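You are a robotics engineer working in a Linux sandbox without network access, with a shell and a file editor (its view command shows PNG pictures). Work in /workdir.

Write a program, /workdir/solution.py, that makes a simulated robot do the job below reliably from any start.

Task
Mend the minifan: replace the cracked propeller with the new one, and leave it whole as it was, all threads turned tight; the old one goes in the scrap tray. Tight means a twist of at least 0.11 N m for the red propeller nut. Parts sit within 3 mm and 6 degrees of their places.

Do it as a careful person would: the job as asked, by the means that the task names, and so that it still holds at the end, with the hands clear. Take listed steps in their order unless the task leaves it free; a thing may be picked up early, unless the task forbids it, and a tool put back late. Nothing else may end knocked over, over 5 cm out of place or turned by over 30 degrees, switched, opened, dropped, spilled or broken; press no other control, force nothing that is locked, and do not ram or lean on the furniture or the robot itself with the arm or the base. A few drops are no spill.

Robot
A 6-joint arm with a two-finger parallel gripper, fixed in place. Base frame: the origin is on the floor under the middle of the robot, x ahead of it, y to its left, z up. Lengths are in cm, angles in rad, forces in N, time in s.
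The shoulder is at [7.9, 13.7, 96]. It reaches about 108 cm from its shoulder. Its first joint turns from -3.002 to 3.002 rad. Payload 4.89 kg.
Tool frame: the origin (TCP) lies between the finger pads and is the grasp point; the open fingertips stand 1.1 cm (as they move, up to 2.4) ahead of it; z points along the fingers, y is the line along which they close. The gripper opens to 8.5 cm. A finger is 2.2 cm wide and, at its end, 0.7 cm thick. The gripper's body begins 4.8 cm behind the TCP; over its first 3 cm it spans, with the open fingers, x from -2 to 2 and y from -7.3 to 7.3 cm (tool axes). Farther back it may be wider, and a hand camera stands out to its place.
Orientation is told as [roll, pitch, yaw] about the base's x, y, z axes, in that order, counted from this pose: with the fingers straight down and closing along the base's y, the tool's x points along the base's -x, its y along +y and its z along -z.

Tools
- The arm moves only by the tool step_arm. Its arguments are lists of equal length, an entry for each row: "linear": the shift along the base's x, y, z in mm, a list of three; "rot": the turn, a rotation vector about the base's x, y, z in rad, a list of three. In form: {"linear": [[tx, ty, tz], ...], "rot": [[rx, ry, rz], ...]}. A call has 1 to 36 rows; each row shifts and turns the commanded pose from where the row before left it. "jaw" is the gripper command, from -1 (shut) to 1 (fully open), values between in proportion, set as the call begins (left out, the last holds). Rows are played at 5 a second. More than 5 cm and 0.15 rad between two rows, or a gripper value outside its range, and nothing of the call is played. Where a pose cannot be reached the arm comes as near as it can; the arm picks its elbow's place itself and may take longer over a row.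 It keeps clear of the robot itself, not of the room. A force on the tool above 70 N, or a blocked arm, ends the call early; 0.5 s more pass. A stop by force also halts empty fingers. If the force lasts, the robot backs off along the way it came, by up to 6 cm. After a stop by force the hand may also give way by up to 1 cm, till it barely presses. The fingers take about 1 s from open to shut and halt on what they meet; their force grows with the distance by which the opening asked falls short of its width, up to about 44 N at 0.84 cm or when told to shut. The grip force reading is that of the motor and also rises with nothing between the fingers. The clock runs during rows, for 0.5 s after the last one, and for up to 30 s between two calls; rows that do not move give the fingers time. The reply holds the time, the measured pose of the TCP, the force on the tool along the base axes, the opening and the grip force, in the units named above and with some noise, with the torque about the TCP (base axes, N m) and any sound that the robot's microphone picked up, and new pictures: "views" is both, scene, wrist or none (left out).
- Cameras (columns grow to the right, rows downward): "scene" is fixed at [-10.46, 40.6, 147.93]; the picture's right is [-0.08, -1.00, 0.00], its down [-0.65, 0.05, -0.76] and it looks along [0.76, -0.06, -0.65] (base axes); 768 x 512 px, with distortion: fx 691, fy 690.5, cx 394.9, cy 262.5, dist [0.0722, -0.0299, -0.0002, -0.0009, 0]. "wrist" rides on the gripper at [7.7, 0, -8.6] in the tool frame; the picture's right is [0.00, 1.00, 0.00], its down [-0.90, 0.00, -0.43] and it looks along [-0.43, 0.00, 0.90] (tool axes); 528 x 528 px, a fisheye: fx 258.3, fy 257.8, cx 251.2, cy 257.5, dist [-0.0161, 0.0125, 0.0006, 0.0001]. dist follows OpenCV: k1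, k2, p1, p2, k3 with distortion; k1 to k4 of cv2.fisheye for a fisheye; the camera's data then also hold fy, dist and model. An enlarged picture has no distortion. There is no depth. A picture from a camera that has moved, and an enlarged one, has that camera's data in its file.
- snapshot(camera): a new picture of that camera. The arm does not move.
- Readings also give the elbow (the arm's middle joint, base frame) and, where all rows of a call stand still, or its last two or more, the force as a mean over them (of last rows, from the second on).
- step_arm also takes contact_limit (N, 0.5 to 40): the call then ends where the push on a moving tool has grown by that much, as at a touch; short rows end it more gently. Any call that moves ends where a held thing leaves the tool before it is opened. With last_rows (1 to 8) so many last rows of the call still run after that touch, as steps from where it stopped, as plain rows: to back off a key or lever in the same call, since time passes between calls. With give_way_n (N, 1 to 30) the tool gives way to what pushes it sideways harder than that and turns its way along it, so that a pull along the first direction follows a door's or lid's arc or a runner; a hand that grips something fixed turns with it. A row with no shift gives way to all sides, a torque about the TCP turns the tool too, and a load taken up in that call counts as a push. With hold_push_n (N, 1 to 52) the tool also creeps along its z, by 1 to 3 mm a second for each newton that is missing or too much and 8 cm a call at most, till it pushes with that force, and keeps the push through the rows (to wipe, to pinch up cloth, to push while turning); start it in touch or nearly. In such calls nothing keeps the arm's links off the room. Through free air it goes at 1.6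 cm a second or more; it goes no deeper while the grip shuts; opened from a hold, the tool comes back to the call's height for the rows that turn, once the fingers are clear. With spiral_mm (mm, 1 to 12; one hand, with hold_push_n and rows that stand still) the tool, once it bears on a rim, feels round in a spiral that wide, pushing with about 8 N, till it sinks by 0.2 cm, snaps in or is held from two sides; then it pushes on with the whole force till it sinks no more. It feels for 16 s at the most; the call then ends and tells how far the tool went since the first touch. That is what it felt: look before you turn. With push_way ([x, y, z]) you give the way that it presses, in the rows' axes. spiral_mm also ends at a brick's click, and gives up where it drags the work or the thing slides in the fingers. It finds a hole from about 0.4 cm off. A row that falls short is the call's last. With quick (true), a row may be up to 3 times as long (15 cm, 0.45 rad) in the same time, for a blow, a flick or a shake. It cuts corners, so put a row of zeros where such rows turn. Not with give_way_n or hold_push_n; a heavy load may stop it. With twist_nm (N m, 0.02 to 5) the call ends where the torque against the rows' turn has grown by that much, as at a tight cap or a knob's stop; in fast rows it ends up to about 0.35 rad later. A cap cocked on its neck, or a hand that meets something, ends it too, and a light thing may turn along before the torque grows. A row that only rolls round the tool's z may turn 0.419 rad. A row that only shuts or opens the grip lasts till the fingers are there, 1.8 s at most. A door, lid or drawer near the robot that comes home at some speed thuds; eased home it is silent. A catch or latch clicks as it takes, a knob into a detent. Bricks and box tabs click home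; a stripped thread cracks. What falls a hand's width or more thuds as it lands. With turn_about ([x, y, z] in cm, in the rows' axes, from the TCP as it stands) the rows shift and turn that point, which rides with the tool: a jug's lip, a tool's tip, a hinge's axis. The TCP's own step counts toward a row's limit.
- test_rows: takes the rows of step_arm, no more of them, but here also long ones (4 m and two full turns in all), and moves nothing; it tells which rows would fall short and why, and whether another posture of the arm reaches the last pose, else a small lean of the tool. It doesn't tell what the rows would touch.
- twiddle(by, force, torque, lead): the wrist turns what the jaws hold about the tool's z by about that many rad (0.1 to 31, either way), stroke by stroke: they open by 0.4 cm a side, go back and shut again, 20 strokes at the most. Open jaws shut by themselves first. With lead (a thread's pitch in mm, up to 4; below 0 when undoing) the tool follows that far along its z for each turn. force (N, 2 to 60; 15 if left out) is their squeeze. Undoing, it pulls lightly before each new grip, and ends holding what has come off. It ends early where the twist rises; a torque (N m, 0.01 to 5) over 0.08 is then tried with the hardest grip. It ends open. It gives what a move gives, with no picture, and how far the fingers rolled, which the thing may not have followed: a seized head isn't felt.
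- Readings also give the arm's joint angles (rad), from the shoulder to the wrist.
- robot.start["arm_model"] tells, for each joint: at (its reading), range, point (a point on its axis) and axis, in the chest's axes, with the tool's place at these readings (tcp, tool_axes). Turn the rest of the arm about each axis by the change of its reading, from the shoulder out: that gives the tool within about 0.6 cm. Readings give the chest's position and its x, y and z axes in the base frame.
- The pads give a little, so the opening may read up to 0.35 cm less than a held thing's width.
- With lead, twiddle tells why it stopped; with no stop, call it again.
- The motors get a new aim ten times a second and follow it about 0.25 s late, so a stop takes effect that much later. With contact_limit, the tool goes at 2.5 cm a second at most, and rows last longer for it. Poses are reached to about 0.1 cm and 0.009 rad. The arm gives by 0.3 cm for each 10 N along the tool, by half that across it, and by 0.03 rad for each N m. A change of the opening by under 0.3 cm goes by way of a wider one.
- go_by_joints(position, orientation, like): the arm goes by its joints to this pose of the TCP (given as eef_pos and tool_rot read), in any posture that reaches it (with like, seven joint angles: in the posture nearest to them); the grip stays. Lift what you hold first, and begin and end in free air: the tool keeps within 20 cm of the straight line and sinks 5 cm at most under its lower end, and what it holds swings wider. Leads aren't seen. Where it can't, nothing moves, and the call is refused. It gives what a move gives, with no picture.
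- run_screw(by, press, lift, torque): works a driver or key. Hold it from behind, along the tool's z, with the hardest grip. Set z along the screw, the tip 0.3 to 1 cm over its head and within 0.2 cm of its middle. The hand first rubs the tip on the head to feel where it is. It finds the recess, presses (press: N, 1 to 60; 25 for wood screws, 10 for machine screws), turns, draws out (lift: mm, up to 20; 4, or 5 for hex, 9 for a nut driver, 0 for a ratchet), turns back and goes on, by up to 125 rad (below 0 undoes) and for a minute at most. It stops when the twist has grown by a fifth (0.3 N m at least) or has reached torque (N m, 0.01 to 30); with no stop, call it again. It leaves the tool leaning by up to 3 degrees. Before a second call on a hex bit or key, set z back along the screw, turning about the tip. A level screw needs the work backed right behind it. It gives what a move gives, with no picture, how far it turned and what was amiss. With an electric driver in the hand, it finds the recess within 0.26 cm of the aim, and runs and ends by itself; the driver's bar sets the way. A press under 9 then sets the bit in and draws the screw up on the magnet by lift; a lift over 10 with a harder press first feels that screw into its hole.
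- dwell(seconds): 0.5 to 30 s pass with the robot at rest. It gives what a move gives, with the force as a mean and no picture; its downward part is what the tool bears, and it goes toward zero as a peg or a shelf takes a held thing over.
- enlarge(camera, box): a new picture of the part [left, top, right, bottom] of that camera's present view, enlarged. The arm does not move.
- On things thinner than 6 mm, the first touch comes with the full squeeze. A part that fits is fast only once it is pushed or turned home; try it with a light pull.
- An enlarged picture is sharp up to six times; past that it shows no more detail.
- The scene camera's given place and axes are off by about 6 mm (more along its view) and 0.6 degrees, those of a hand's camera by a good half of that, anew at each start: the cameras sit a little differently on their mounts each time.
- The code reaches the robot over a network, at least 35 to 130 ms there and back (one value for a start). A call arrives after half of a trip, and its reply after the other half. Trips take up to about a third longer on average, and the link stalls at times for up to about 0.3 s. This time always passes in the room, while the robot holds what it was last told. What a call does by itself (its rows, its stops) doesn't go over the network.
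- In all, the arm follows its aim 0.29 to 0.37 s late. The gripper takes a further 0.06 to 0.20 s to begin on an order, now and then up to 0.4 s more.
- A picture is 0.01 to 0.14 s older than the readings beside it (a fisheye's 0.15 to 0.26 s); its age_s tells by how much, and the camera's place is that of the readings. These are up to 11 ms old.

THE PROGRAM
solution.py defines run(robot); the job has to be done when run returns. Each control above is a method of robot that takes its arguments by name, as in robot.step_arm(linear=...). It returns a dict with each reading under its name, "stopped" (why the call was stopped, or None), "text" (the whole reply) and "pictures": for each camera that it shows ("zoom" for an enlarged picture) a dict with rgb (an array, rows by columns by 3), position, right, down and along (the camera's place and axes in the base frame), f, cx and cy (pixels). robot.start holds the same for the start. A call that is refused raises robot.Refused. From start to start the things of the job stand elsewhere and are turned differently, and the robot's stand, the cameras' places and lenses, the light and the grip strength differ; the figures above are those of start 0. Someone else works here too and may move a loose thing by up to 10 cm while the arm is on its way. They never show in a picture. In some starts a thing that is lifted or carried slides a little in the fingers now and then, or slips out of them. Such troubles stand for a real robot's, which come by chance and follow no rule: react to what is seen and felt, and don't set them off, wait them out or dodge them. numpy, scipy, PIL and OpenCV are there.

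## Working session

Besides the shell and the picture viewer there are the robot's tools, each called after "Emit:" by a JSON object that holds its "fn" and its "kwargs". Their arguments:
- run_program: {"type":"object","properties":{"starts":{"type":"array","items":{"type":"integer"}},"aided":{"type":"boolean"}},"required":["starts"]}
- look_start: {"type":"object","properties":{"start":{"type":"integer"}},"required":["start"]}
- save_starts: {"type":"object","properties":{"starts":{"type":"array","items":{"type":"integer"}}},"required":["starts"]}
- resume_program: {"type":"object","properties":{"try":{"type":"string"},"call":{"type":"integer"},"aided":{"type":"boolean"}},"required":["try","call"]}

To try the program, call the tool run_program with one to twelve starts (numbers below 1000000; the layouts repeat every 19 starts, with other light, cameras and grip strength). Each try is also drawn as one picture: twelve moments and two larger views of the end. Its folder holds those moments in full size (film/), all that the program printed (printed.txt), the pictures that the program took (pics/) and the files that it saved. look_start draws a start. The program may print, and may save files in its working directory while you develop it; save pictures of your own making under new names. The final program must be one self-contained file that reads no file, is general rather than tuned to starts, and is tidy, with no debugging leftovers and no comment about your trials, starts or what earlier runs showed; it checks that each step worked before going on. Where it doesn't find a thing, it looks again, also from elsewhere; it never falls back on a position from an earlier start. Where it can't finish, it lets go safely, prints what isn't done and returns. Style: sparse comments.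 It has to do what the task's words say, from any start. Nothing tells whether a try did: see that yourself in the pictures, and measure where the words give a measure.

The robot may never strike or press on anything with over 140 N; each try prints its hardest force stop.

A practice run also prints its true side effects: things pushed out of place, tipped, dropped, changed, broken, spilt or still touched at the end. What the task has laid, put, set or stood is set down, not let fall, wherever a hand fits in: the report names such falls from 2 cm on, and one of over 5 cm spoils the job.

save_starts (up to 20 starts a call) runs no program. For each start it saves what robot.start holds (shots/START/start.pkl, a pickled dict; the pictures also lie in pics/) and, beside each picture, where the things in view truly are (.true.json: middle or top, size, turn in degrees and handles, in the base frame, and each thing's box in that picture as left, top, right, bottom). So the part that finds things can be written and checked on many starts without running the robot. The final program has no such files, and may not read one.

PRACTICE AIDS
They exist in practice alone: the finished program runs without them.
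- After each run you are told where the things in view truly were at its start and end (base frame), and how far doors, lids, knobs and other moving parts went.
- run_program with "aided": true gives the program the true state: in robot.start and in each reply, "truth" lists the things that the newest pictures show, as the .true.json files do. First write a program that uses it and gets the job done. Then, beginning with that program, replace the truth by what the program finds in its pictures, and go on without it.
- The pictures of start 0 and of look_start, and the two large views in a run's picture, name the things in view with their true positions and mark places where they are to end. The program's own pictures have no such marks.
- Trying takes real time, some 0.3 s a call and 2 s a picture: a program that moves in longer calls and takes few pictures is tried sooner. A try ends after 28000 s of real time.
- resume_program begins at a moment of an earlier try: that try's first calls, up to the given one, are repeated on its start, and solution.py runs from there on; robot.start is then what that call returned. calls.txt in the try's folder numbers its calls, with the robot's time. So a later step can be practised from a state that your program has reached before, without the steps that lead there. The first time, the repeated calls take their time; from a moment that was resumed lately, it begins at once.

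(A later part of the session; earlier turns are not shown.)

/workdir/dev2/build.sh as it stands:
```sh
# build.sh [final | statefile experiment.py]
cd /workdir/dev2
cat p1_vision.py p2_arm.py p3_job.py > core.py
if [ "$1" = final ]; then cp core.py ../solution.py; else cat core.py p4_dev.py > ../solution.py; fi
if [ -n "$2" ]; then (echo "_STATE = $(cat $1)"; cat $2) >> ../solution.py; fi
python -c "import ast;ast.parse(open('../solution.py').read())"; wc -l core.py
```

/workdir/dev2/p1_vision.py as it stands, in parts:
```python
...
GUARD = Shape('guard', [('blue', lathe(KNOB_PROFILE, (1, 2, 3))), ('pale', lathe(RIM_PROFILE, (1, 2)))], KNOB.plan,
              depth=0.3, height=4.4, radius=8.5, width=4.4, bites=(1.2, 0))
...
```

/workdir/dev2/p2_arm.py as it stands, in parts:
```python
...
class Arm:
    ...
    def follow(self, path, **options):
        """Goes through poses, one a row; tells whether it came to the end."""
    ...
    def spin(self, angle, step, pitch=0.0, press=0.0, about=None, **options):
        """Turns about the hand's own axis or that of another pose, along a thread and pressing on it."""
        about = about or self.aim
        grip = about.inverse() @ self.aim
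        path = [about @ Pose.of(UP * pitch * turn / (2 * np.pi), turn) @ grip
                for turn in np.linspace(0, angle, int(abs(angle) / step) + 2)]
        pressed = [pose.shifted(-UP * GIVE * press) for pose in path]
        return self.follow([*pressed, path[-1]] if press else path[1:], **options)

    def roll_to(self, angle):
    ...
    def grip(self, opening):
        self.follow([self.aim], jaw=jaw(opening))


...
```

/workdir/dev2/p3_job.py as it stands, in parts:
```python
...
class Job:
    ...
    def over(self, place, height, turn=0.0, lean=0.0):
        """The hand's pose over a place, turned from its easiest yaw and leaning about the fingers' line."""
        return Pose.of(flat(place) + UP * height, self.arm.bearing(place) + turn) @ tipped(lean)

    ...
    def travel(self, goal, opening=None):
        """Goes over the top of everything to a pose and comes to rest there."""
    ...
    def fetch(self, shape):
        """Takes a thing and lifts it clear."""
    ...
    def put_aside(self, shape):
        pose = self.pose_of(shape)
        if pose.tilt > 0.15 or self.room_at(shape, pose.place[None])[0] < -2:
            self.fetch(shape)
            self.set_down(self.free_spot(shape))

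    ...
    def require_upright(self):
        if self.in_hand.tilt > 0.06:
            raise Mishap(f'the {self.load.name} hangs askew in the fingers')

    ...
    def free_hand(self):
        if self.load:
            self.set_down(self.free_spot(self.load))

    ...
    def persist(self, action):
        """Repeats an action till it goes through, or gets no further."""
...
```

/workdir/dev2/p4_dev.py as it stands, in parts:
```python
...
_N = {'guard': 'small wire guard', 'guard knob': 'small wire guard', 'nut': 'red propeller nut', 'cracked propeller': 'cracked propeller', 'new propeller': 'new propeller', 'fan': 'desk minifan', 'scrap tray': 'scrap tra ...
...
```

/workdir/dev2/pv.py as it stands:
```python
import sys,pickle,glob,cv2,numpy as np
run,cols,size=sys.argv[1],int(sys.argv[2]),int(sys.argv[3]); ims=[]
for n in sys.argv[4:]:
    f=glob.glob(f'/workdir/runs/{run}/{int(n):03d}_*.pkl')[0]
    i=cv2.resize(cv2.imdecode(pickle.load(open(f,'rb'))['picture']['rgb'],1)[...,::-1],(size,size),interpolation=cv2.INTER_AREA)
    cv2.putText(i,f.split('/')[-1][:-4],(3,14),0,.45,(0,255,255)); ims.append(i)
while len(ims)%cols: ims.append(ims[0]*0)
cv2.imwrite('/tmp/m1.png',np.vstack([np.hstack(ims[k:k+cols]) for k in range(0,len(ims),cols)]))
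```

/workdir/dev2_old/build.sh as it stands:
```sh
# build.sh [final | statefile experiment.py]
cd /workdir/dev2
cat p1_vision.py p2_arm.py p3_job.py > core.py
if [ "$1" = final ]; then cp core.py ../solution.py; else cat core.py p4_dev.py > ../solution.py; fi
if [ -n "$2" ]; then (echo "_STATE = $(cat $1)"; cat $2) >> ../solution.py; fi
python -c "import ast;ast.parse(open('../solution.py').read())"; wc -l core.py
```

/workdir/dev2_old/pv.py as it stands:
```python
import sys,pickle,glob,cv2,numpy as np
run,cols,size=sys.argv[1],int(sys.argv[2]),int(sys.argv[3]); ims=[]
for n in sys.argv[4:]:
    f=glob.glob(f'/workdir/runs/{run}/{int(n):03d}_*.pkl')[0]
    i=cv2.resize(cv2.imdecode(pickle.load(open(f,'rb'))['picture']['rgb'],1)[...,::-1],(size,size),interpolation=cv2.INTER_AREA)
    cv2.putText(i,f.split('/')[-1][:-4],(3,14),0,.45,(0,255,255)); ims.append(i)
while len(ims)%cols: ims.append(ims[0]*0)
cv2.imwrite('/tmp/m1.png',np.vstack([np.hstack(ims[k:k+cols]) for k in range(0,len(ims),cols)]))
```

```bash
cd /workdir/runs; ls 013_start5/state*; grep -c "" 013_start5/printed.txt; grep -n "Trying\|SLIDE" 013_start5/printed.txt; awk '/STATE .* start_nut/,/STATE .* mount_guard/' 013_start5/printed.txt | cut -c1-165; grep -n "fetch<" 013_start5/printed.txt | cut -c1-120
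```

```text
013_start5/state_0_mend.txt
013_start5/state_105_scrap_old.txt
013_start5/state_126_mount_new.txt
013_start5/state_148_start_nut.txt
013_start5/state_169_tighten_nut.txt
013_start5/state_18_uncover_old.txt
013_start5/state_225_mount_guard.txt
013_start5/state_228_mend.txt
013_start5/state_228_mount_guard.txt
013_start5/state_259_withdraw.txt
313
35:    SLIDE guard [0.09,0.0,-1.14] tilt 0.1 was [0.09,0.0,-1.14] true [0.16,-0.02,-1.08] 0
105:    SLIDE nut [-0.0,-0.0,-0.92] tilt 0.0 was [-0.0,-0.0,-0.92] true [-0.09,-0.03,-0.89] 0
133:    SLIDE cracked propeller [-0.03,0.0,-1.47] tilt 0.2 was [-0.03,0.0,-1.47] true [-0.0,-0.01,-1.5] 0
160:    SLIDE new propeller [0.06,0.0,-1.53] tilt 0.3 was [0.06,0.0,-1.53] true [0.05,0.02,-1.52] 0
189:    SLIDE nut [-0.01,0.0,-0.86] tilt 0.1 was [-0.01,0.0,-0.86] true [-0.04,-0.04,-0.83] 0
265:Trying again: the guard is not where it was.
297:    SLIDE guard [-0.03,0.0,-1.06] tilt 0.2 was [-0.03,0.0,-1.06] true [0.01,0.02,-0.95] 0
STATE 148 start_nut
 253.1 travel<grasp n6 j [68.05,53.38,91.33] y0.54 e[0.07,0.13,0.04] F[0.3,-0.7,0.4] T0.02 w4.21  
 259.4 travel<grasp n6 cj [68.19,53.15,78.58] y0.55 e[0.21,-0.1,-0.08] F[0.7,0.1,0.2] T0.01 w4.21  
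  PIC 28 confirm<grasp
    fit confirm<grasp nut [68.0,53.26,74.79] moved [0.02,0.02,0.0] tilt 0.0 q 0.89 ERR [-0.0,-0.04,-0.01] truetilt 0
 260.4 grasp<fetch n1  [68.17,53.26,77.85] y0.55 e[0.17,-0.0,-0.01] F[0.2,1.3,0.7] T-0.02 w4.21  
 262.0 grasp<fetch n5 c [67.98,53.31,75.65] y0.55 e[-0.02,0.05,-0.01] F[-0.2,0.2,0.4] T0.03 w4.21  
 263.3 grasp<fetch n1 j [67.99,53.3,75.65] y0.55 e[-0.01,0.03,-0.01] F[0.1,0.6,0.6] T0.03 w2.56  
 265.1 fetch<bring_to_fan n6  [67.79,53.17,91.23] y0.55 e[-0.2,-0.1,-0.06] F[-0.2,-0.1,-0.1] T0.02 w2.56  
 267.0 travel<bring_to_fan n6  [58.91,56.31,91.42] y0.64 e[0.03,-0.06,0.13] F[-0.3,0.1,-1.5] T0.02 w2.56  
  PIC 29 bring_to_fan<start_nut
    fit bring_to_fan<start_nut fan [51.18,64.02,83.99] moved [-0.08,-0.0,0.0] tilt 0.0 q 0.84 ERR [-0.12,0.02,-0.01] truetilt 0
 272.4 travel<bring_to_fan n23  [51.14,64.23,91.36] y-2.70 e[-0.11,0.21,0.07] F[0.2,0.4,-0.1] T-0.01 w2.56  
 275.0 travel<bring_to_fan n4 c [51.08,64.15,88.03] y-2.70 e[-0.17,0.13,0.08] F[0.5,0.6,0.0] T-0.05 w2.56  
  PIC 30 check_slide<bring_to_fan
    SLIDE nut [-0.01,0.0,-0.86] tilt 0.1 was [-0.01,0.0,-0.86] true [-0.04,-0.04,-0.83] 0
 276.8 travel<bring_to_fan n4 c [51.08,64.15,88.04] y-2.70 e[-0.17,0.13,0.09] F[0.5,0.8,0.8] T0.02 w2.56  
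 280.8 lower<start_nut n25 c [51.19,63.99,86.47] y-2.70 e[-0.06,-0.03,0.92] F[-0.3,-1.8,-0.8] T0.05 w2.56 row 17: the force on the tool 
 290.3 start_nut n40 ht [51.17,63.98,86.35] y-2.02 e[-0.08,-0.03,-0.12] F[0.6,-4.6,3.0] T0.01 w2.56  
 291.9 pull_is_resisted<start_nut n8 c [51.17,63.98,86.35] y-2.02 e[-0.08,-0.03,-0.45] F[0.5,-0.3,0.1] T-0.04 w2.56 row 5: the force on the tool  
 292.7 pull_is_resisted<start_nut n1  [51.17,63.98,86.35] y-2.02 e[-0.08,-0.03,0.15] F[-0.3,-1.1,2.3] T0.01 w2.56  
 294.0 release<start_nut n1 j [51.17,64.07,86.23] y-2.02 e[-0.08,0.06,0.03] F[0.3,0.3,0.1] T0.00 w4.25  
 295.4 release<start_nut n4  [51.16,64.19,89.26] y-2.02 e[-0.06,0.15,0.05] F[-0.4,-0.4,-0.3] T0.01 w4.25  
  PIC 31 confirm<start_nut
    fit confirm<start_nut nut [51.25,63.99,85.49] moved [-0.01,-0.03,0.0] tilt 0.0 q 0.94 ERR [0.05,-0.01,-0.01] truetilt 0
STATE 169 tighten_nut
 301.2 travel<grasp n24 cj [51.16,63.76,89.37] y0.78 e[-0.07,-0.2,0.01] F[0.3,-0.3,0.3] T0.00 w4.25  
  PIC 32 confirm<grasp
    fit confirm<grasp nut [51.25,64.02,85.49] moved [0.02,0.05,0.0] tilt 0.0 q 0.92 ERR [0.05,0.02,-0.01] truetilt 0
 302.2 grasp<tighten_nut n1  [51.1,63.96,88.53] y0.78 e[-0.15,-0.06,-0.03] F[-0.5,0.7,0.0] T-0.02 w4.25  
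 303.9 grasp<tighten_nut n5 c [51.37,63.95,86.34] y0.78 e[0.12,-0.07,-0.02] F[-0.1,0.1,-0.4] T0.03 w4.25  
 305.3 grasp<tighten_nut n1 j [51.27,64.03,86.36] y0.78 e[-0.0,0.02,0.0] F[-1.8,1.8,0.4] T0.01 w2.55  
 306.6 regrip_nut<tighten_nut n1 j [51.3,63.96,86.37] y0.78 e[0.03,-0.05,0.01] F[0.7,0.1,-0.1] T0.01 w4.16  
 307.4 regrip_nut<tighten_nut n1  [51.29,63.97,86.07] y0.78 e[0.04,-0.02,0.06] F[-0.7,0.7,-0.3] T0.02 w4.16  
 309.5 roll_to<regrip_nut n7  [51.19,63.94,86.04] y-2.70 e[-0.06,-0.05,0.02] F[0.0,0.5,-0.4] T0.00 w4.16  
 310.9 regrip_nut<tighten_nut n1 j [51.17,63.98,86.05] y-2.70 e[-0.07,-0.0,0.03] F[-1.3,2.0,0.4] T0.01 w2.60  
 318.4 tighten_nut n30 t [51.22,63.96,85.97] y-2.01 e[-0.02,-0.02,0.04] F[0.2,0.6,-2.8] T0.02 w2.60  
 320.5 regrip_nut<tighten_nut n1 j [51.28,63.9,86.11] y-2.01 e[0.04,-0.08,0.18] F[0.1,0.7,0.1] T-0.02 w4.14  
 321.4 regrip_nut<tighten_nut n1  [51.28,63.9,86.13] y-2.01 e[0.03,-0.09,0.12] F[-0.8,0.2,-0.1] T0.02 w4.14  
 324.9 roll_to<regrip_nut n14  [51.24,63.93,86.09] y-2.70 e[-0.01,-0.05,0.06] F[0.0,0.0,-0.7] T0.00 w4.14  
 326.3 regrip_nut<tighten_nut n1 j [51.21,63.98,86.12] y-2.70 e[-0.04,0.0,0.09] F[-0.2,1.6,-0.4] T-0.02 w2.59  
 333.0 tighten_nut n30 t [51.24,63.96,86.0] y-2.02 e[-0.0,-0.02,0.05] F[-1.0,3.6,1.4] T-0.01 w2.56  
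 334.6 regrip_nut<tighten_nut n1 j [51.23,63.97,86.0] y-2.02 e[-0.01,-0.01,0.05] F[0.3,-0.6,-0.4] T0.01 w4.14  
 335.5 regrip_nut<tighten_nut n1  [51.23,63.97,86.12] y-2.02 e[-0.02,-0.02,0.11] F[-0.2,0.9,0.1] T-0.01 w4.14  
 339.1 roll_to<regrip_nut n15  [51.21,63.97,86.14] y-2.70 e[-0.03,-0.02,0.12] F[-0.4,-0.2,0.0] T-0.02 w4.14  
 340.4 regrip_nut<tighten_nut n1 j [51.2,63.97,86.17] y-2.70 e[-0.04,-0.02,0.14] F[-0.1,-0.5,0.6] T-0.01 w2.56  
 347.1 tighten_nut n30 t [51.22,63.96,86.07] y-2.02 e[-0.02,-0.03,0.11] F[0.9,-2.8,0.4] T0.03 w2.56  
 348.3 regrip_nut<tighten_nut n1 j [51.19,64.05,86.17] y-2.02 e[-0.05,0.06,0.21] F[0.8,0.5,-0.2] T0.00 w4.23  
 349.2 regrip_nut<tighten_nut n1  [51.19,64.05,86.17] y-2.02 e[-0.06,0.06,0.16] F[-0.2,-0.2,-0.7] T0.01 w4.23  
 352.9 roll_to<regrip_nut n15  [51.22,63.95,86.19] y-2.70 e[-0.02,-0.05,0.16] F[0.2,0.7,0.0] T0.00 w4.23  
 354.2 regrip_nut<tighten_nut n1 j [51.21,63.96,86.2] y-2.70 e[-0.03,-0.03,0.16] F[-1.0,0.3,-0.7] T-0.01 w2.62  
 361.7 tighten_nut n30 t [51.22,63.98,86.1] y-2.02 e[-0.02,-0.01,0.13] F[0.1,0.3,-0.6] T0.06 w2.55  
 363.8 regrip_nut<tighten_nut n1 j [51.24,63.96,86.2] y-2.02 e[0.01,-0.03,0.22] F[0.4,0.3,-0.2] T0.03 w4.16  
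 364.7 regrip_nut<tighten_nut n1  [51.24,63.96,86.21] y-2.02 e[-0.01,-0.03,0.2] F[0.4,0.3,0.5] T-0.01 w4.16  
 368.3 roll_to<regrip_nut n15  [51.23,63.93,86.21] y-2.70 e[-0.02,-0.06,0.18] F[0.7,-0.4,-0.1] T-0.01 w4.16  
 369.8 regrip_nut<tighten_nut n1 j [51.22,63.96,86.23] y-2.70 e[-0.02,-0.02,0.18] F[0.0,1.8,-0.3] T0.00 w2.61  
 377.3 tighten_nut n30 t [51.22,63.95,86.14] y-2.02 e[-0.02,-0.03,0.16] F[0.1,-0.2,-0.3] T-0.05 w2.61  
 379.4 regrip_nut<tighten_nut n1 j [51.23,63.95,86.23] y-2.02 e[-0.01,-0.03,0.24] F[-0.5,-0.3,0.1] T-0.03 w4.16  
 380.3 regrip_nut<tighten_nut n1  [51.23,63.95,86.24] y-2.02 e[-0.02,-0.04,0.23] F[-0.3,0.3,0.7] T-0.04 w4.16  
 383.9 roll_to<regrip_nut n15  [51.22,63.96,86.19] y-2.70 e[-0.02,-0.03,0.16] F[0.2,0.2,0.8] T0.01 w4.16  
 385.2 regrip_nut<tighten_nut n1 j [51.21,63.97,86.19] y-2.70 e[-0.03,-0.02,0.14] F[-0.6,0.0,0.2] T-0.01 w2.55  
 390.2 tighten_nut n30 t [51.27,63.97,86.12] y-0.30 e[0.03,-0.01,0.15] F[-0.2,0.2,0.4] T-0.13 w2.55 row 23: the torque grew by th 
 391.0 snug<tighten_nut n1  [51.27,63.97,86.12] y-0.29 e[0.0,0.0,0.5] F[-1.8,-2.5,10.2] T-0.06 w2.55  
 391.9 snug<tighten_nut n1  [51.27,63.96,86.12] y-0.32 e[0.0,-0.01,0.5] F[-1.3,-2.3,10.2] T0.09 w2.55  
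 392.7 snug<tighten_nut n1  [51.27,63.96,86.12] y-0.34 e[0.0,-0.01,0.5] F[-1.4,-4.0,9.0] T0.08 w2.55  
 393.6 snug<tighten_nut n1  [51.27,63.96,86.11] y-0.37 e[0.0,-0.01,0.49] F[-1.1,-4.0,10.2] T0.13 w2.55  
 394.4 snug<tighten_nut n1  [51.29,63.97,86.11] y-0.41 e[0.02,0.0,0.49] F[-1.7,-5.1,9.9] T0.19 w2.55  
 395.3 snug<tighten_nut n1  [51.28,63.97,86.1] y-0.43 e[0.01,0.0,0.48] F[0.6,-3.3,9.5] T0.15 w2.55  
 396.1 snug<tighten_nut n1  [51.28,63.96,86.1] y-0.47 e[0.01,-0.01,0.48] F[-1.4,-1.9,8.7] T0.16 w2.55  
 397.0 snug<tighten_nut n1  [51.29,63.98,86.09] y-0.49 e[0.02,0.01,0.47] F[-1.5,-6.1,9.8] T0.18 w2.55  
 397.8 snug<tighten_nut n1  [51.29,63.98,86.09] y-0.52 e[0.02,0.01,0.47] F[-1.7,-1.9,9.4] T0.19 w2.55  
 398.7 snug<tighten_nut n1  [51.28,63.97,86.09] y-0.55 e[0.01,0.0,0.47] F[-1.4,-1.3,10.3] T0.19 w2.55  
 399.5 snug<tighten_nut n1  [51.28,63.97,86.09] y-0.58 e[0.01,0.0,0.47] F[-1.4,-1.2,7.9] T0.22 w2.55  
 400.4 snug<tighten_nut n1  [51.29,63.97,86.08] y-0.61 e[0.02,0.0,0.46] F[-1.4,-2.2,8.7] T0.34 w2.55  
 401.2 snug<tighten_nut n1  [51.29,63.97,86.08] y-0.61 e[0.02,0.0,-0.04] F[0.4,-0.2,1.3] T0.18 w2.55  
 402.7 release<tighten_nut n1 j [51.31,63.99,86.19] y-0.62 e[0.03,0.02,0.08] F[-0.1,-0.5,0.8] T-0.04 w4.24  
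 404.2 release<tighten_nut n4  [51.24,64.09,89.07] y-0.62 e[-0.04,0.12,-0.06] F[0.5,-0.2,0.7] T0.00 w4.24  
 406.6 travel<close_views n9  [51.15,64.01,91.25] y0.08 e[-0.1,0.02,-0.04] F[0.2,0.3,-0.4] T-0.02 w4.24  
  PIC 33 close_views<inspect
 410.1 travel<close_views n14  [51.33,64.06,91.25] y1.48 e[0.08,0.07,-0.04] F[-0.4,-0.2,0.0] T0.01 w4.24  
  PIC 34 close_views<inspect
    ANY inspect<confirm_seated nut [51.3,64.05,85.04] from [51.2,64.0,85.0] axis [0.03,0.06,1.0] tilt 3.6 q 0.97 ERR [-0.0,0.05,0.04] truetilt 0
    fit inspect<confirm_seated nut [51.27,64.0,85.05] moved [-0.03,-0.05,0.01] tilt 0.0 q 0.95 ERR [-0.03,-0.0,0.05] truetilt 0
 412.8 travel<confirm_fan n9 j [51.23,64.01,91.36] y0.79 e[-0.02,0.02,0.07] F[-0.1,0.0,-0.6] T0.00 w8.50  
  PIC 35 confirm_fan<confirm_seated
    fit confirm_fan<confirm_seated fan [51.24,63.97,83.99] moved [-0.01,-0.02,0.0] tilt 0.0 q 0.93 ERR [-0.06,-0.03,-0.01] truetilt 0
STATE 225 mount_guard
30:  38.3 fetch<put_aside n3  [51.21,63.77,89.93] y0.78 e[-0.04,-0.15,0.11] F[0.5,0.5,-0.8] T0.02 w4.39  heard: pop
31:  39.2 fetch<put_aside n1  [51.21,63.78,91.4] y0.78 e[-0.04,-0.13,0.07] F[-0.3,0.5,-0.2] T0.02 w4.39  
100: 156.2 fetch<put_aside n3  [51.26,63.91,88.74] y-2.71 e[0.0,-0.1,0.02] F[-0.1,-0.4,-0.4] T-0.01 w2.57  
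101: 157.0 fetch<put_aside n1  [51.16,63.98,91.45] y-2.71 e[-0.1,-0.01,0.16] F[1.6,0.6,0.7] T0.03 w2.57  
125: 189.8 fetch<scrap_old n8  [51.24,64.03,88.72] y0.78 e[-0.06,0.05,-0.07] F[0.1,-0.9,1.5] T-0.01 w3.40  
126: 190.7 fetch<scrap_old n1  [51.22,64.02,91.29] y0.78 e[-0.07,0.03,-0.0] F[-0.3,0.1,0.2] T-0.02 w3.40  
153: 226.5 fetch<bring_to_fan n5  [60.57,41.68,91.41] y0.45 e[0.02,0.14,0.12] F[0.5,0.4,-0.6] T0.00 w3.39  
182: 265.1 fetch<bring_to_fan n6  [67.79,53.17,91.23] y0.55 e[-0.2,-0.1,-0.06] F[-0.2,-0.1,-0.1] T0.02 w2.56  
289: 449.6 fetch<bring_to_fan n1  [36.35,73.98,78.9] y0.63 e[0.12,0.04,0.04] F[-0.1,0.5,-0.6] T-0.01 w4.32  
290: 450.8 fetch<bring_to_fan n3  [34.64,75.03,80.81] y0.63 e[0.02,0.01,0.0] F[-0.7,0.5,-0.4] T-0.04 w4.32  
291: 452.3 fetch<bring_to_fan n4  [34.58,75.04,91.32] y0.63 e[-0.04,0.02,0.0] F[1.1,0.3,-0.5] T0.00 w4.32  
```

View /workdir/runs/013_start5/film.png

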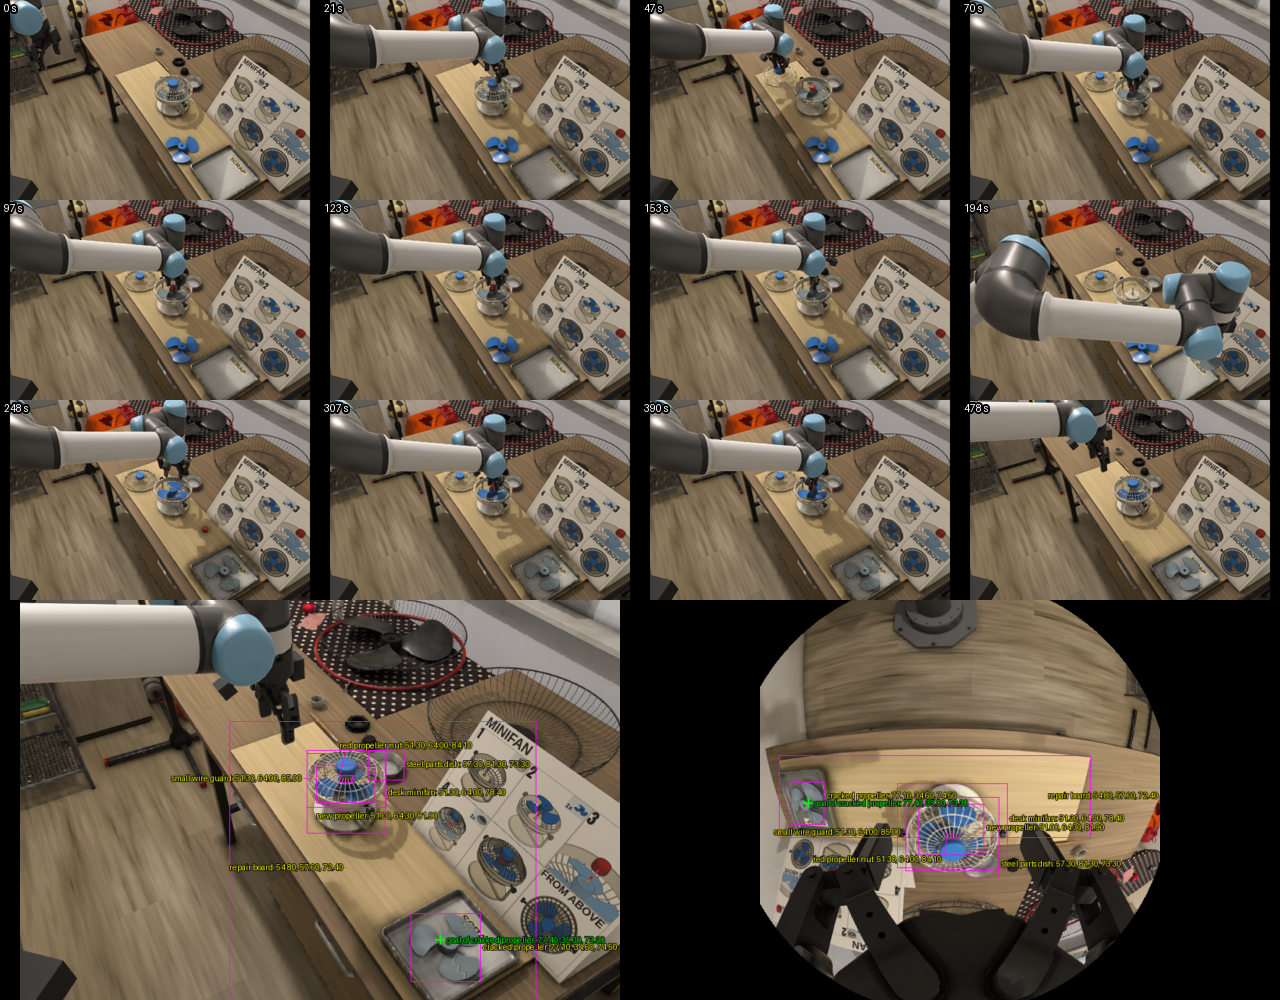

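```bash
cd /workdir/dev2 && python - <<'E'
s=open('p2_arm.py').read()
s=s.replace('''        return self.follow([*pressed, path[-1]] if press else path[1:], **options)
''','''        arrived = self.follow([*pressed, path[-1]] if press else path[1:], **options)
        self.doubt = 1.0 if press else self.doubt
        return arrived
''')
open('p2_arm.py','w').write(s)
E
cat > x_drop.py <<'E'

def _truth(job, shape, tag):
    t = job.robot.snapshot(camera='wrist').get('truth', [])
    print('##', tag, [(x['name'], x.get('centre'), x.get('tilt'), x.get('yaw')) for x in t if x['name'] in (_N[shape.name], 'desk minifan')])
def _drop(job, shape, u, v, lean=0.0):
    print('######## DROP', shape.name, u, v, lean)
    def get():
        job.free_hand(); job.fetch(shape); job.require_upright(); return True
    if not job.persist(get): return False
    U, V = np.array([1, -1, 0]) / 2 ** .5, np.array([1, 1, 0]) / 2 ** .5
    job.travel(job.over(job.fan + u * U + v * V, job.ceiling, 0, lean))
    job.arm.grip(shape.width + 1.0); job.arm.follow([job.arm.aim] * 5); job.arm.grip(0); job.load = None
    _truth(job, shape, 'landed')
    def back():
        job.free_hand(); job.put_aside(shape); return True
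    ok = job.persist(back)
    _truth(job, shape, 'recovered' if ok else 'FAILED')
    return ok
E
(cat x_drop.py; cat <<'E'
def _experiment(job):
    global ATTEMPTS
    ATTEMPTS = 4
    for u, v in ((-1, 0), (-3, .5), (-6, 0), (-15, 0), (-12, 1), (-9, 0), (5, -5)):
        if not _drop(job, GUARD, u, v): break
E
) > x1.py; sh build.sh ../runs/013_start5/state_18_uncover_old.txt x1.py
```

```text
1154 core.py
```

Emit:
{"fn": "resume_program", "kwargs": {"try": "013_start5", "call": 18, "aided": true}}

```text
start 5: the program ran to its end; ended at 121 s after 51 calls; force stops 0; side effects: desk guard is still touched; picture: runs/014_start5/film.png
truly, at the start (base frame, cm): new propeller middle [60.5, 42.0, 74.1], turned 142.0 degrees; red propeller nut middle [51.3, 64.0, 84.1], turned -45.0 degrees; small wire guard middle [51.3, 64.0, 85.0], turned -45.0 degrees; cracked propeller middle [51.2, 63.6, 81.9], turned -45.0 degrees; scrap tray top [77.4, 35.0, 73.3], turned -45.0 degrees
truly, at the end (base frame, cm): new propeller middle [60.5, 42.0, 74.1], turned 142.0 degrees; red propeller nut middle [51.3, 64.0, 84.1], turned -45.0 degrees; small wire guard middle [33.5, 68.4, 77.7], turned -32.0 degrees; cracked propeller middle [51.2, 63.6, 81.9], turned -45.0 degrees; scrap tray top [77.4, 35.0, 73.3], turned -45.0 degrees; desk minifan middle [51.3, 64.0, 78.4], turned -45.0 degrees; left table drawer middle [35.7, 79.2, 61.1], slid to 0.0 (shut 0.0, open 30.0); repair board middle [54.8, 57.6, 72.4], turned -45.0 degrees; grease brush middle [37.8, 94.4, 72.4], turned -45.0 degrees; steel parts dish middle [57.3, 81.3, 73.3], turned -45.0 degrees; spinner nut middle [51.6, 89.8, 73.3], turned -45.0 degrees; guard nut middle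 [46.7, 97.6, 72.8], turned -45.0 degrees; small oil cup middle [33.2, 103.9, 73.4], turned -45.0 degrees
truly, parts that move: left table drawer slides from 0 (shut) to 300 (open) mm: 0 at the start, 0 to 0 on the way, 0 at the end; right table drawer slides from 0 (shut) to 300 (open) mm: 0 at the start, 0 to 0 on the way, 0 at the end; rim ring clip turns from 0 (shut) to 80 (open) degrees: 80 at the start, 80 to 80 on the way, 80 at the end
6,81.58] y0.49 e[-0.03,-0.07,2.13] F[-0.7,0.0,-0.7] T0.00 w4.45 row 3: the force on the tool  
Trying again: the guard did not come to stand where it should.
  87.7 travel<set_down n3  [32.23,76.64,91.38] y0.49 e[0.02,0.01,-0.17] F[0.4,-0.2,-1.0] T0.00 w4.45  
  90.3 travel<set_down n10  [40.72,81.1,91.43] y-0.35 e[0.0,0.09,-0.12] F[0.1,-0.3,-0.8] T0.02 w4.45  
  95.3 travel<set_down n6 c [40.74,81.07,82.19] y-0.35 e[0.02,0.06,0.04] F[0.1,0.1,-1.1] T-0.03 w4.45  
  PIC 8 check_slide<set_down
    SLIDE guard [-0.22,-0.0,-1.59] tilt 25.5 was [-0.22,-0.0,-1.59] true [-2.63,-0.14,2.3] 24
  96.5 set_down<free_hand n1  [40.76,81.01,81.88] y-0.35 e[0.04,0.0,0.03] F[-0.4,-1.1,-1.2] T0.01 w4.45  
  97.9 set_down<free_hand n5 c [40.68,80.95,81.18] y-0.35 e[-0.04,-0.06,1.73] F[-0.4,1.4,-0.4] T-0.01 w4.45 row 4: the force on the tool  
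Trying again: the guard did not come to stand where it should.
  99.4 travel<set_down n3  [40.53,80.92,91.41] y-0.35 e[-0.19,-0.09,-0.13] F[0.3,-0.8,-1.7] T-0.01 w4.45  
 100.7 travel<set_down n3  [32.82,84.84,91.6] y-0.26 e[-0.07,0.02,0.06] F[-0.2,0.6,-0.6] T-0.02 w4.45  
 105.7 travel<set_down n6 c [33.05,85.22,82.16] y-0.25 e[0.0,-0.07,0.01] F[-0.1,-0.2,-1.5] T0.01 w4.45  
  PIC 9 check_slide<set_down
    SLIDE guard [-0.22,-0.0,-1.59] tilt 25.5 was [-0.22,-0.0,-1.59] true [-2.27,-0.14,1.84] 20
 107.0 set_down<free_hand n1  [33.04,85.36,81.8] y-0.25 e[-0.01,0.07,-0.05] F[-0.3,0.5,-1.0] T-0.02 w4.45  
 108.3 set_down<free_hand n5 c [33.03,85.3,80.81] y-0.25 e[-0.02,0.01,1.36] F[-0.2,-1.2,-0.8] T0.01 w4.45 row 4: the force on the tool  
Trying again: the guard did not come to stand where it should.
 109.9 travel<set_down n3  [32.78,84.87,91.56] y-0.25 e[-0.11,0.05,0.01] F[0.1,-0.8,-1.0] T0.02 w4.45  
 113.4 travel<set_down n14  [34.28,69.46,91.49] y1.01 e[0.21,-0.0,-0.06] F[-0.2,-0.3,-1.2] T0.01 w4.45  
 118.4 travel<set_down n6 c [34.06,69.56,82.28] y1.01 e[-0.01,0.1,0.13] F[0.2,-0.1,-1.4] T-0.01 w4.45  
  PIC 10 check_slide<set_down
    SLIDE guard [-0.07,-0.01,-1.7] tilt 25.5 was [-0.22,-0.0,-1.59] true [-2.17,-0.09,1.76] 19
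 119.6 set_down<free_hand n1  [34.07,69.42,82.03] y1.01 e[0.05,0.03,0.02] F[0.0,-0.7,-1.0] T0.01 w4.45  
 121.1 set_down<free_hand n5 c [34.08,69.45,80.75] y1.01 e[0.06,0.06,1.14] F[-0.1,0.6,-0.4] T0.00 w4.45 row 5: the force on the tool  
Trying again: the guard did not come to stand where it should.
## FAILED [('small wire guard', [33.5, 68.4, 77.7], 16, -32.0), ('desk minifan', [51.3, 64.0, 78.4], 0, -45.0)]
```

```bash
cd /workdir/runs && cut -c1-210 014_start5/printed.txt | head -60; python ../dev2/pv.py 014_start5 3 450 2 3 4 5 6 7
```

```text
######## DROP guard -1 0 0.0
  31.9 travel<grasp n17 j [51.28,63.92,91.25] y0.78 e[-0.02,-0.06,0.05] F[-0.5,0.4,-0.6] T0.02 w6.03  
  PIC 1 confirm<grasp
    fit confirm<grasp guard [51.29,63.9,87.19] moved [-0.01,-0.08,-0.0] tilt 0.0 q 0.94 ERR [-0.01,-0.1,-0.01] truetilt 0
  32.8 grasp<fetch n1  [51.33,63.85,90.44] y0.78 e[0.04,-0.05,0.04] F[-0.2,0.6,-0.2] T0.01 w6.03  
  34.5 grasp<fetch n5 c [51.2,63.84,88.38] y0.78 e[-0.09,-0.06,0.18] F[0.6,1.4,-0.2] T0.00 w6.03  
  36.6 grasp<fetch n1 j [51.16,63.88,88.33] y0.78 e[-0.12,-0.01,0.11] F[-3.0,1.8,0.2] T-0.02 w4.40  
  37.8 fetch<get n3  [51.25,63.73,89.98] y0.78 e[-0.03,-0.16,0.16] F[-0.2,0.5,-0.7] T0.02 w4.40  heard: pop
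  38.7 fetch<get n1  [51.25,63.73,91.42] y0.78 e[-0.03,-0.14,0.09] F[-0.2,0.4,-1.2] T-0.02 w4.40  
  40.1 travel n4  [50.64,64.56,91.39] y0.80 e[0.04,-0.13,0.06] F[-0.1,0.0,-0.6] T0.03 w4.40  
  41.4  n1 j [50.64,64.56,91.4] y0.80 e[0.04,-0.11,0.06] F[0.6,-0.1,-0.2] T-0.02 w5.36  
  43.0  n5  [50.64,64.56,91.39] y0.80 e[0.04,-0.1,0.04] F[-0.1,0.0,0.0] T0.01 w5.36  
  44.7  n1 j [50.64,64.56,91.39] y0.80 e[0.03,-0.09,0.04] F[-0.5,-0.1,-0.3] T0.00 w0.00  
## landed [('small wire guard', [50.6, 65.0, 85.4], 6, -44.0), ('desk minifan', [51.3, 64.0, 78.4], 0, -45.0)]
  45.8 sweep<search n2  [50.6,64.66,100.11] y0.80 e[-0.01,0.02,0.12] F[-0.4,-0.3,0.0] T-0.03 w0.00  
  47.5 travel<sweep n5 j [45.53,62.59,100.0] y0.83 e[-0.06,-0.11,0.01] F[0.5,0.3,0.7] T0.02 w8.52  
  PIC 2 sweep<search
  49.6 travel<sweep n7 j [56.11,52.25,100.07] y0.62 e[0.07,-0.06,0.08] F[0.4,0.0,-0.4] T0.01 w8.52  
  PIC 3 sweep<search
    fit spot_on_board<search fan [51.27,63.85,83.99] moved [0.22,0.03,0.0] tilt 0.0 q 0.54 ERR [-0.03,-0.15,-0.01] truetilt 0
    ANY search<pose_of guard [50.52,65.01,87.66] from [50.4,64.8,87.8] axis [-0.06,0.08,0.99] tilt 5.9 q 0.83 ERR [-0.08,0.01,-1.04] truetilt 6
    ANY search<pose_of guard [56.46,44.93,73.99] from [56.1,43.8,75.8] axis [-0.44,0.82,0.37] tilt 68.1 q 0.36 ERR [5.86,-20.07,-14.71] truetilt 6
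    ANY search<pose_of guard [63.59,43.76,74.86] from [63.4,44.5,75.8] axis [-0.13,0.62,-0.77] tilt 140.6 q 0.40 ERR [12.99,-21.24,-13.84] truetilt 6
  61.3 travel<close_views n7  [50.48,65.13,94.05] y0.10 e[-0.04,0.12,0.17] F[0.7,0.8,0.8] T0.00 w8.52  
  PIC 4 close_views<inspect
  64.8 travel<close_views n14  [50.5,65.0,93.84] y1.50 e[-0.02,-0.01,-0.04] F[-1.0,-0.4,0.0] T-0.03 w8.52  
  PIC 5 close_views<inspect
    ANY inspect<search guard [50.52,65.09,87.53] from [50.5,65.0,87.7] axis [-0.06,0.09,0.99] tilt 6.1 q 0.86 ERR [-0.08,0.09,-1.17] truetilt 6
    fit inspect<search guard [50.61,65.03,87.43] moved [0.09,-0.06,-0.09] tilt 0.0 q 0.60 ERR [0.01,0.03,-1.27] truetilt 6
  67.8 travel<grasp n9 j [50.65,65.07,91.4] y0.80 e[0.04,0.04,-0.04] F[0.3,-0.6,0.7] T-0.03 w6.06  
  PIC 6 confirm<grasp
    fit confirm<grasp guard [50.6,65.03,87.43] moved [-0.01,0.0,0.0] tilt 0.0 q 0.61 ERR [0.0,0.03,-1.27] truetilt 6
  68.8 grasp<fetch n1  [50.57,64.94,90.66] y0.80 e[-0.03,-0.09,0.02] F[0.4,-0.1,-0.2] T0.00 w6.06  
  70.4 grasp<fetch n5 c [50.54,65.02,88.46] y0.80 e[-0.06,-0.01,0.02] F[0.0,0.4,-0.6] T0.01 w6.06  
  72.5 grasp<fetch n1 j [50.58,65.01,88.6] y0.80 e[-0.02,-0.02,0.16] F[0.7,0.3,2.3] T0.00 w4.48  
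  73.3 fetch<put_aside n1  [50.54,65.07,91.36] y0.80 e[-0.06,0.04,-0.01] F[-0.3,-0.2,-1.3] T0.02 w4.48  
  76.4 travel<set_down n6  [31.46,76.26,91.24] y1.08 e[-0.03,-0.13,-0.13] F[-0.8,0.7,-1.1] T0.01 w4.48  
  82.2 travel<set_down n6 c [31.37,76.63,81.85] y1.08 e[-0.12,0.24,-0.12] F[-0.3,0.1,-0.5] T0.00 w4.48  
  PIC 7 check_slide<set_down
    SLIDE guard [-0.22,-0.0,-1.59] tilt 25.5 was [0.03,0.0,-1.17] true [-0.05,-0.18,0.05] 6
  84.9 set_down<put_aside n8  [32.27,76.75,81.92] y0.49 e[-0.0,-0.08,0.07] F[-0.5,-1.0,-0.3] T0.03 w4.48  
  86.1 set_down<put_aside n5 c [32.24,76.76,81.58] y0.49 e[-0.03,-0.07,2.13] F[-0.7,0.0,-0.7] T0.00 w4.45 row 3: the force on the tool  
Trying again: the guard did not come to stand where it should.
  87.7 travel<set_down n3  [32.23,76.64,91.38] y0.49 e[0.02,0.01,-0.17] F[0.4,-0.2,-1.0] T0.00 w4.45  
  90.3 travel<set_down n10  [40.72,81.1,91.43] y-0.35 e[0.0,0.09,-0.12] F[0.1,-0.3,-0.8] T0.02 w4.45  
  95.3 travel<set_down n6 c [40.74,81.07,82.19] y-0.35 e[0.02,0.06,0.04] F[0.1,0.1,-1.1] T-0.03 w4.45  
  PIC 8 check_slide<set_down
    SLIDE guard [-0.22,-0.0,-1.59] tilt 25.5 was [-0.22,-0.0,-1.59] true [-2.63,-0.14,2.3] 24
  96.5 set_down<free_hand n1  [40.76,81.01,81.88] y-0.35 e[0.04,0.0,0.03] F[-0.4,-1.1,-1.2] T0.01 w4.45  
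  97.9 set_down<free_hand n5 c [40.68,80.95,81.18] y-0.35 e[-0.04,-0.06,1.73] F[-0.4,1.4,-0.4] T-0.01 w4.45 row 4: the force on the tool  
Trying again: the guard did not come to stand where it should.
  99.4 travel<set_down n3  [40.53,80.92,91.41] y-0.35 e[-0.19,-0.09,-0.13] F[0.3,-0.8,-1.7] T-0.01 w4.45  
 100.7 travel<set_down n3  [32.82,84.84,91.6] y-0.26 e[-0.07,0.02,0.06] F[-0.2,0.6,-0.6] T-0.02 w4.45  
 105.7 travel<set_down n6 c [33.05,85.22,82.16] y-0.25 e[0.0,-0.07,0.01] F[-0.1,-0.2,-1.5] T0.01 w4.45  
  PIC 9 check_slide<set_down
    SLIDE guard [-0.22,-0.0,-1.59] tilt 25.5 was [-0.22,-0.0,-1.59] true [-2.27,-0.14,1.84] 20
 107.0 set_down<free_hand n1  [33.04,85.36,81.8] y-0.25 e[-0.01,0.07,-0.05] F[-0.3,0.5,-1.0] T-0.02 w4.45  
 108.3 set_down<free_hand n5 c [33.03,85.3,80.81] y-0.25 e[-0.02,0.01,1.36] F[-0.2,-1.2,-0.8] T0.01 w4.45 row 4: the force on the tool  
Trying again: the guard did not come to stand where it should.
 109.9 travel<set_down n3  [32.78,84.87,91.56] y-0.25 e[-0.11,0.05,0.01] F[0.1,-0.8,-1.0] T0.02 w4.45  
```

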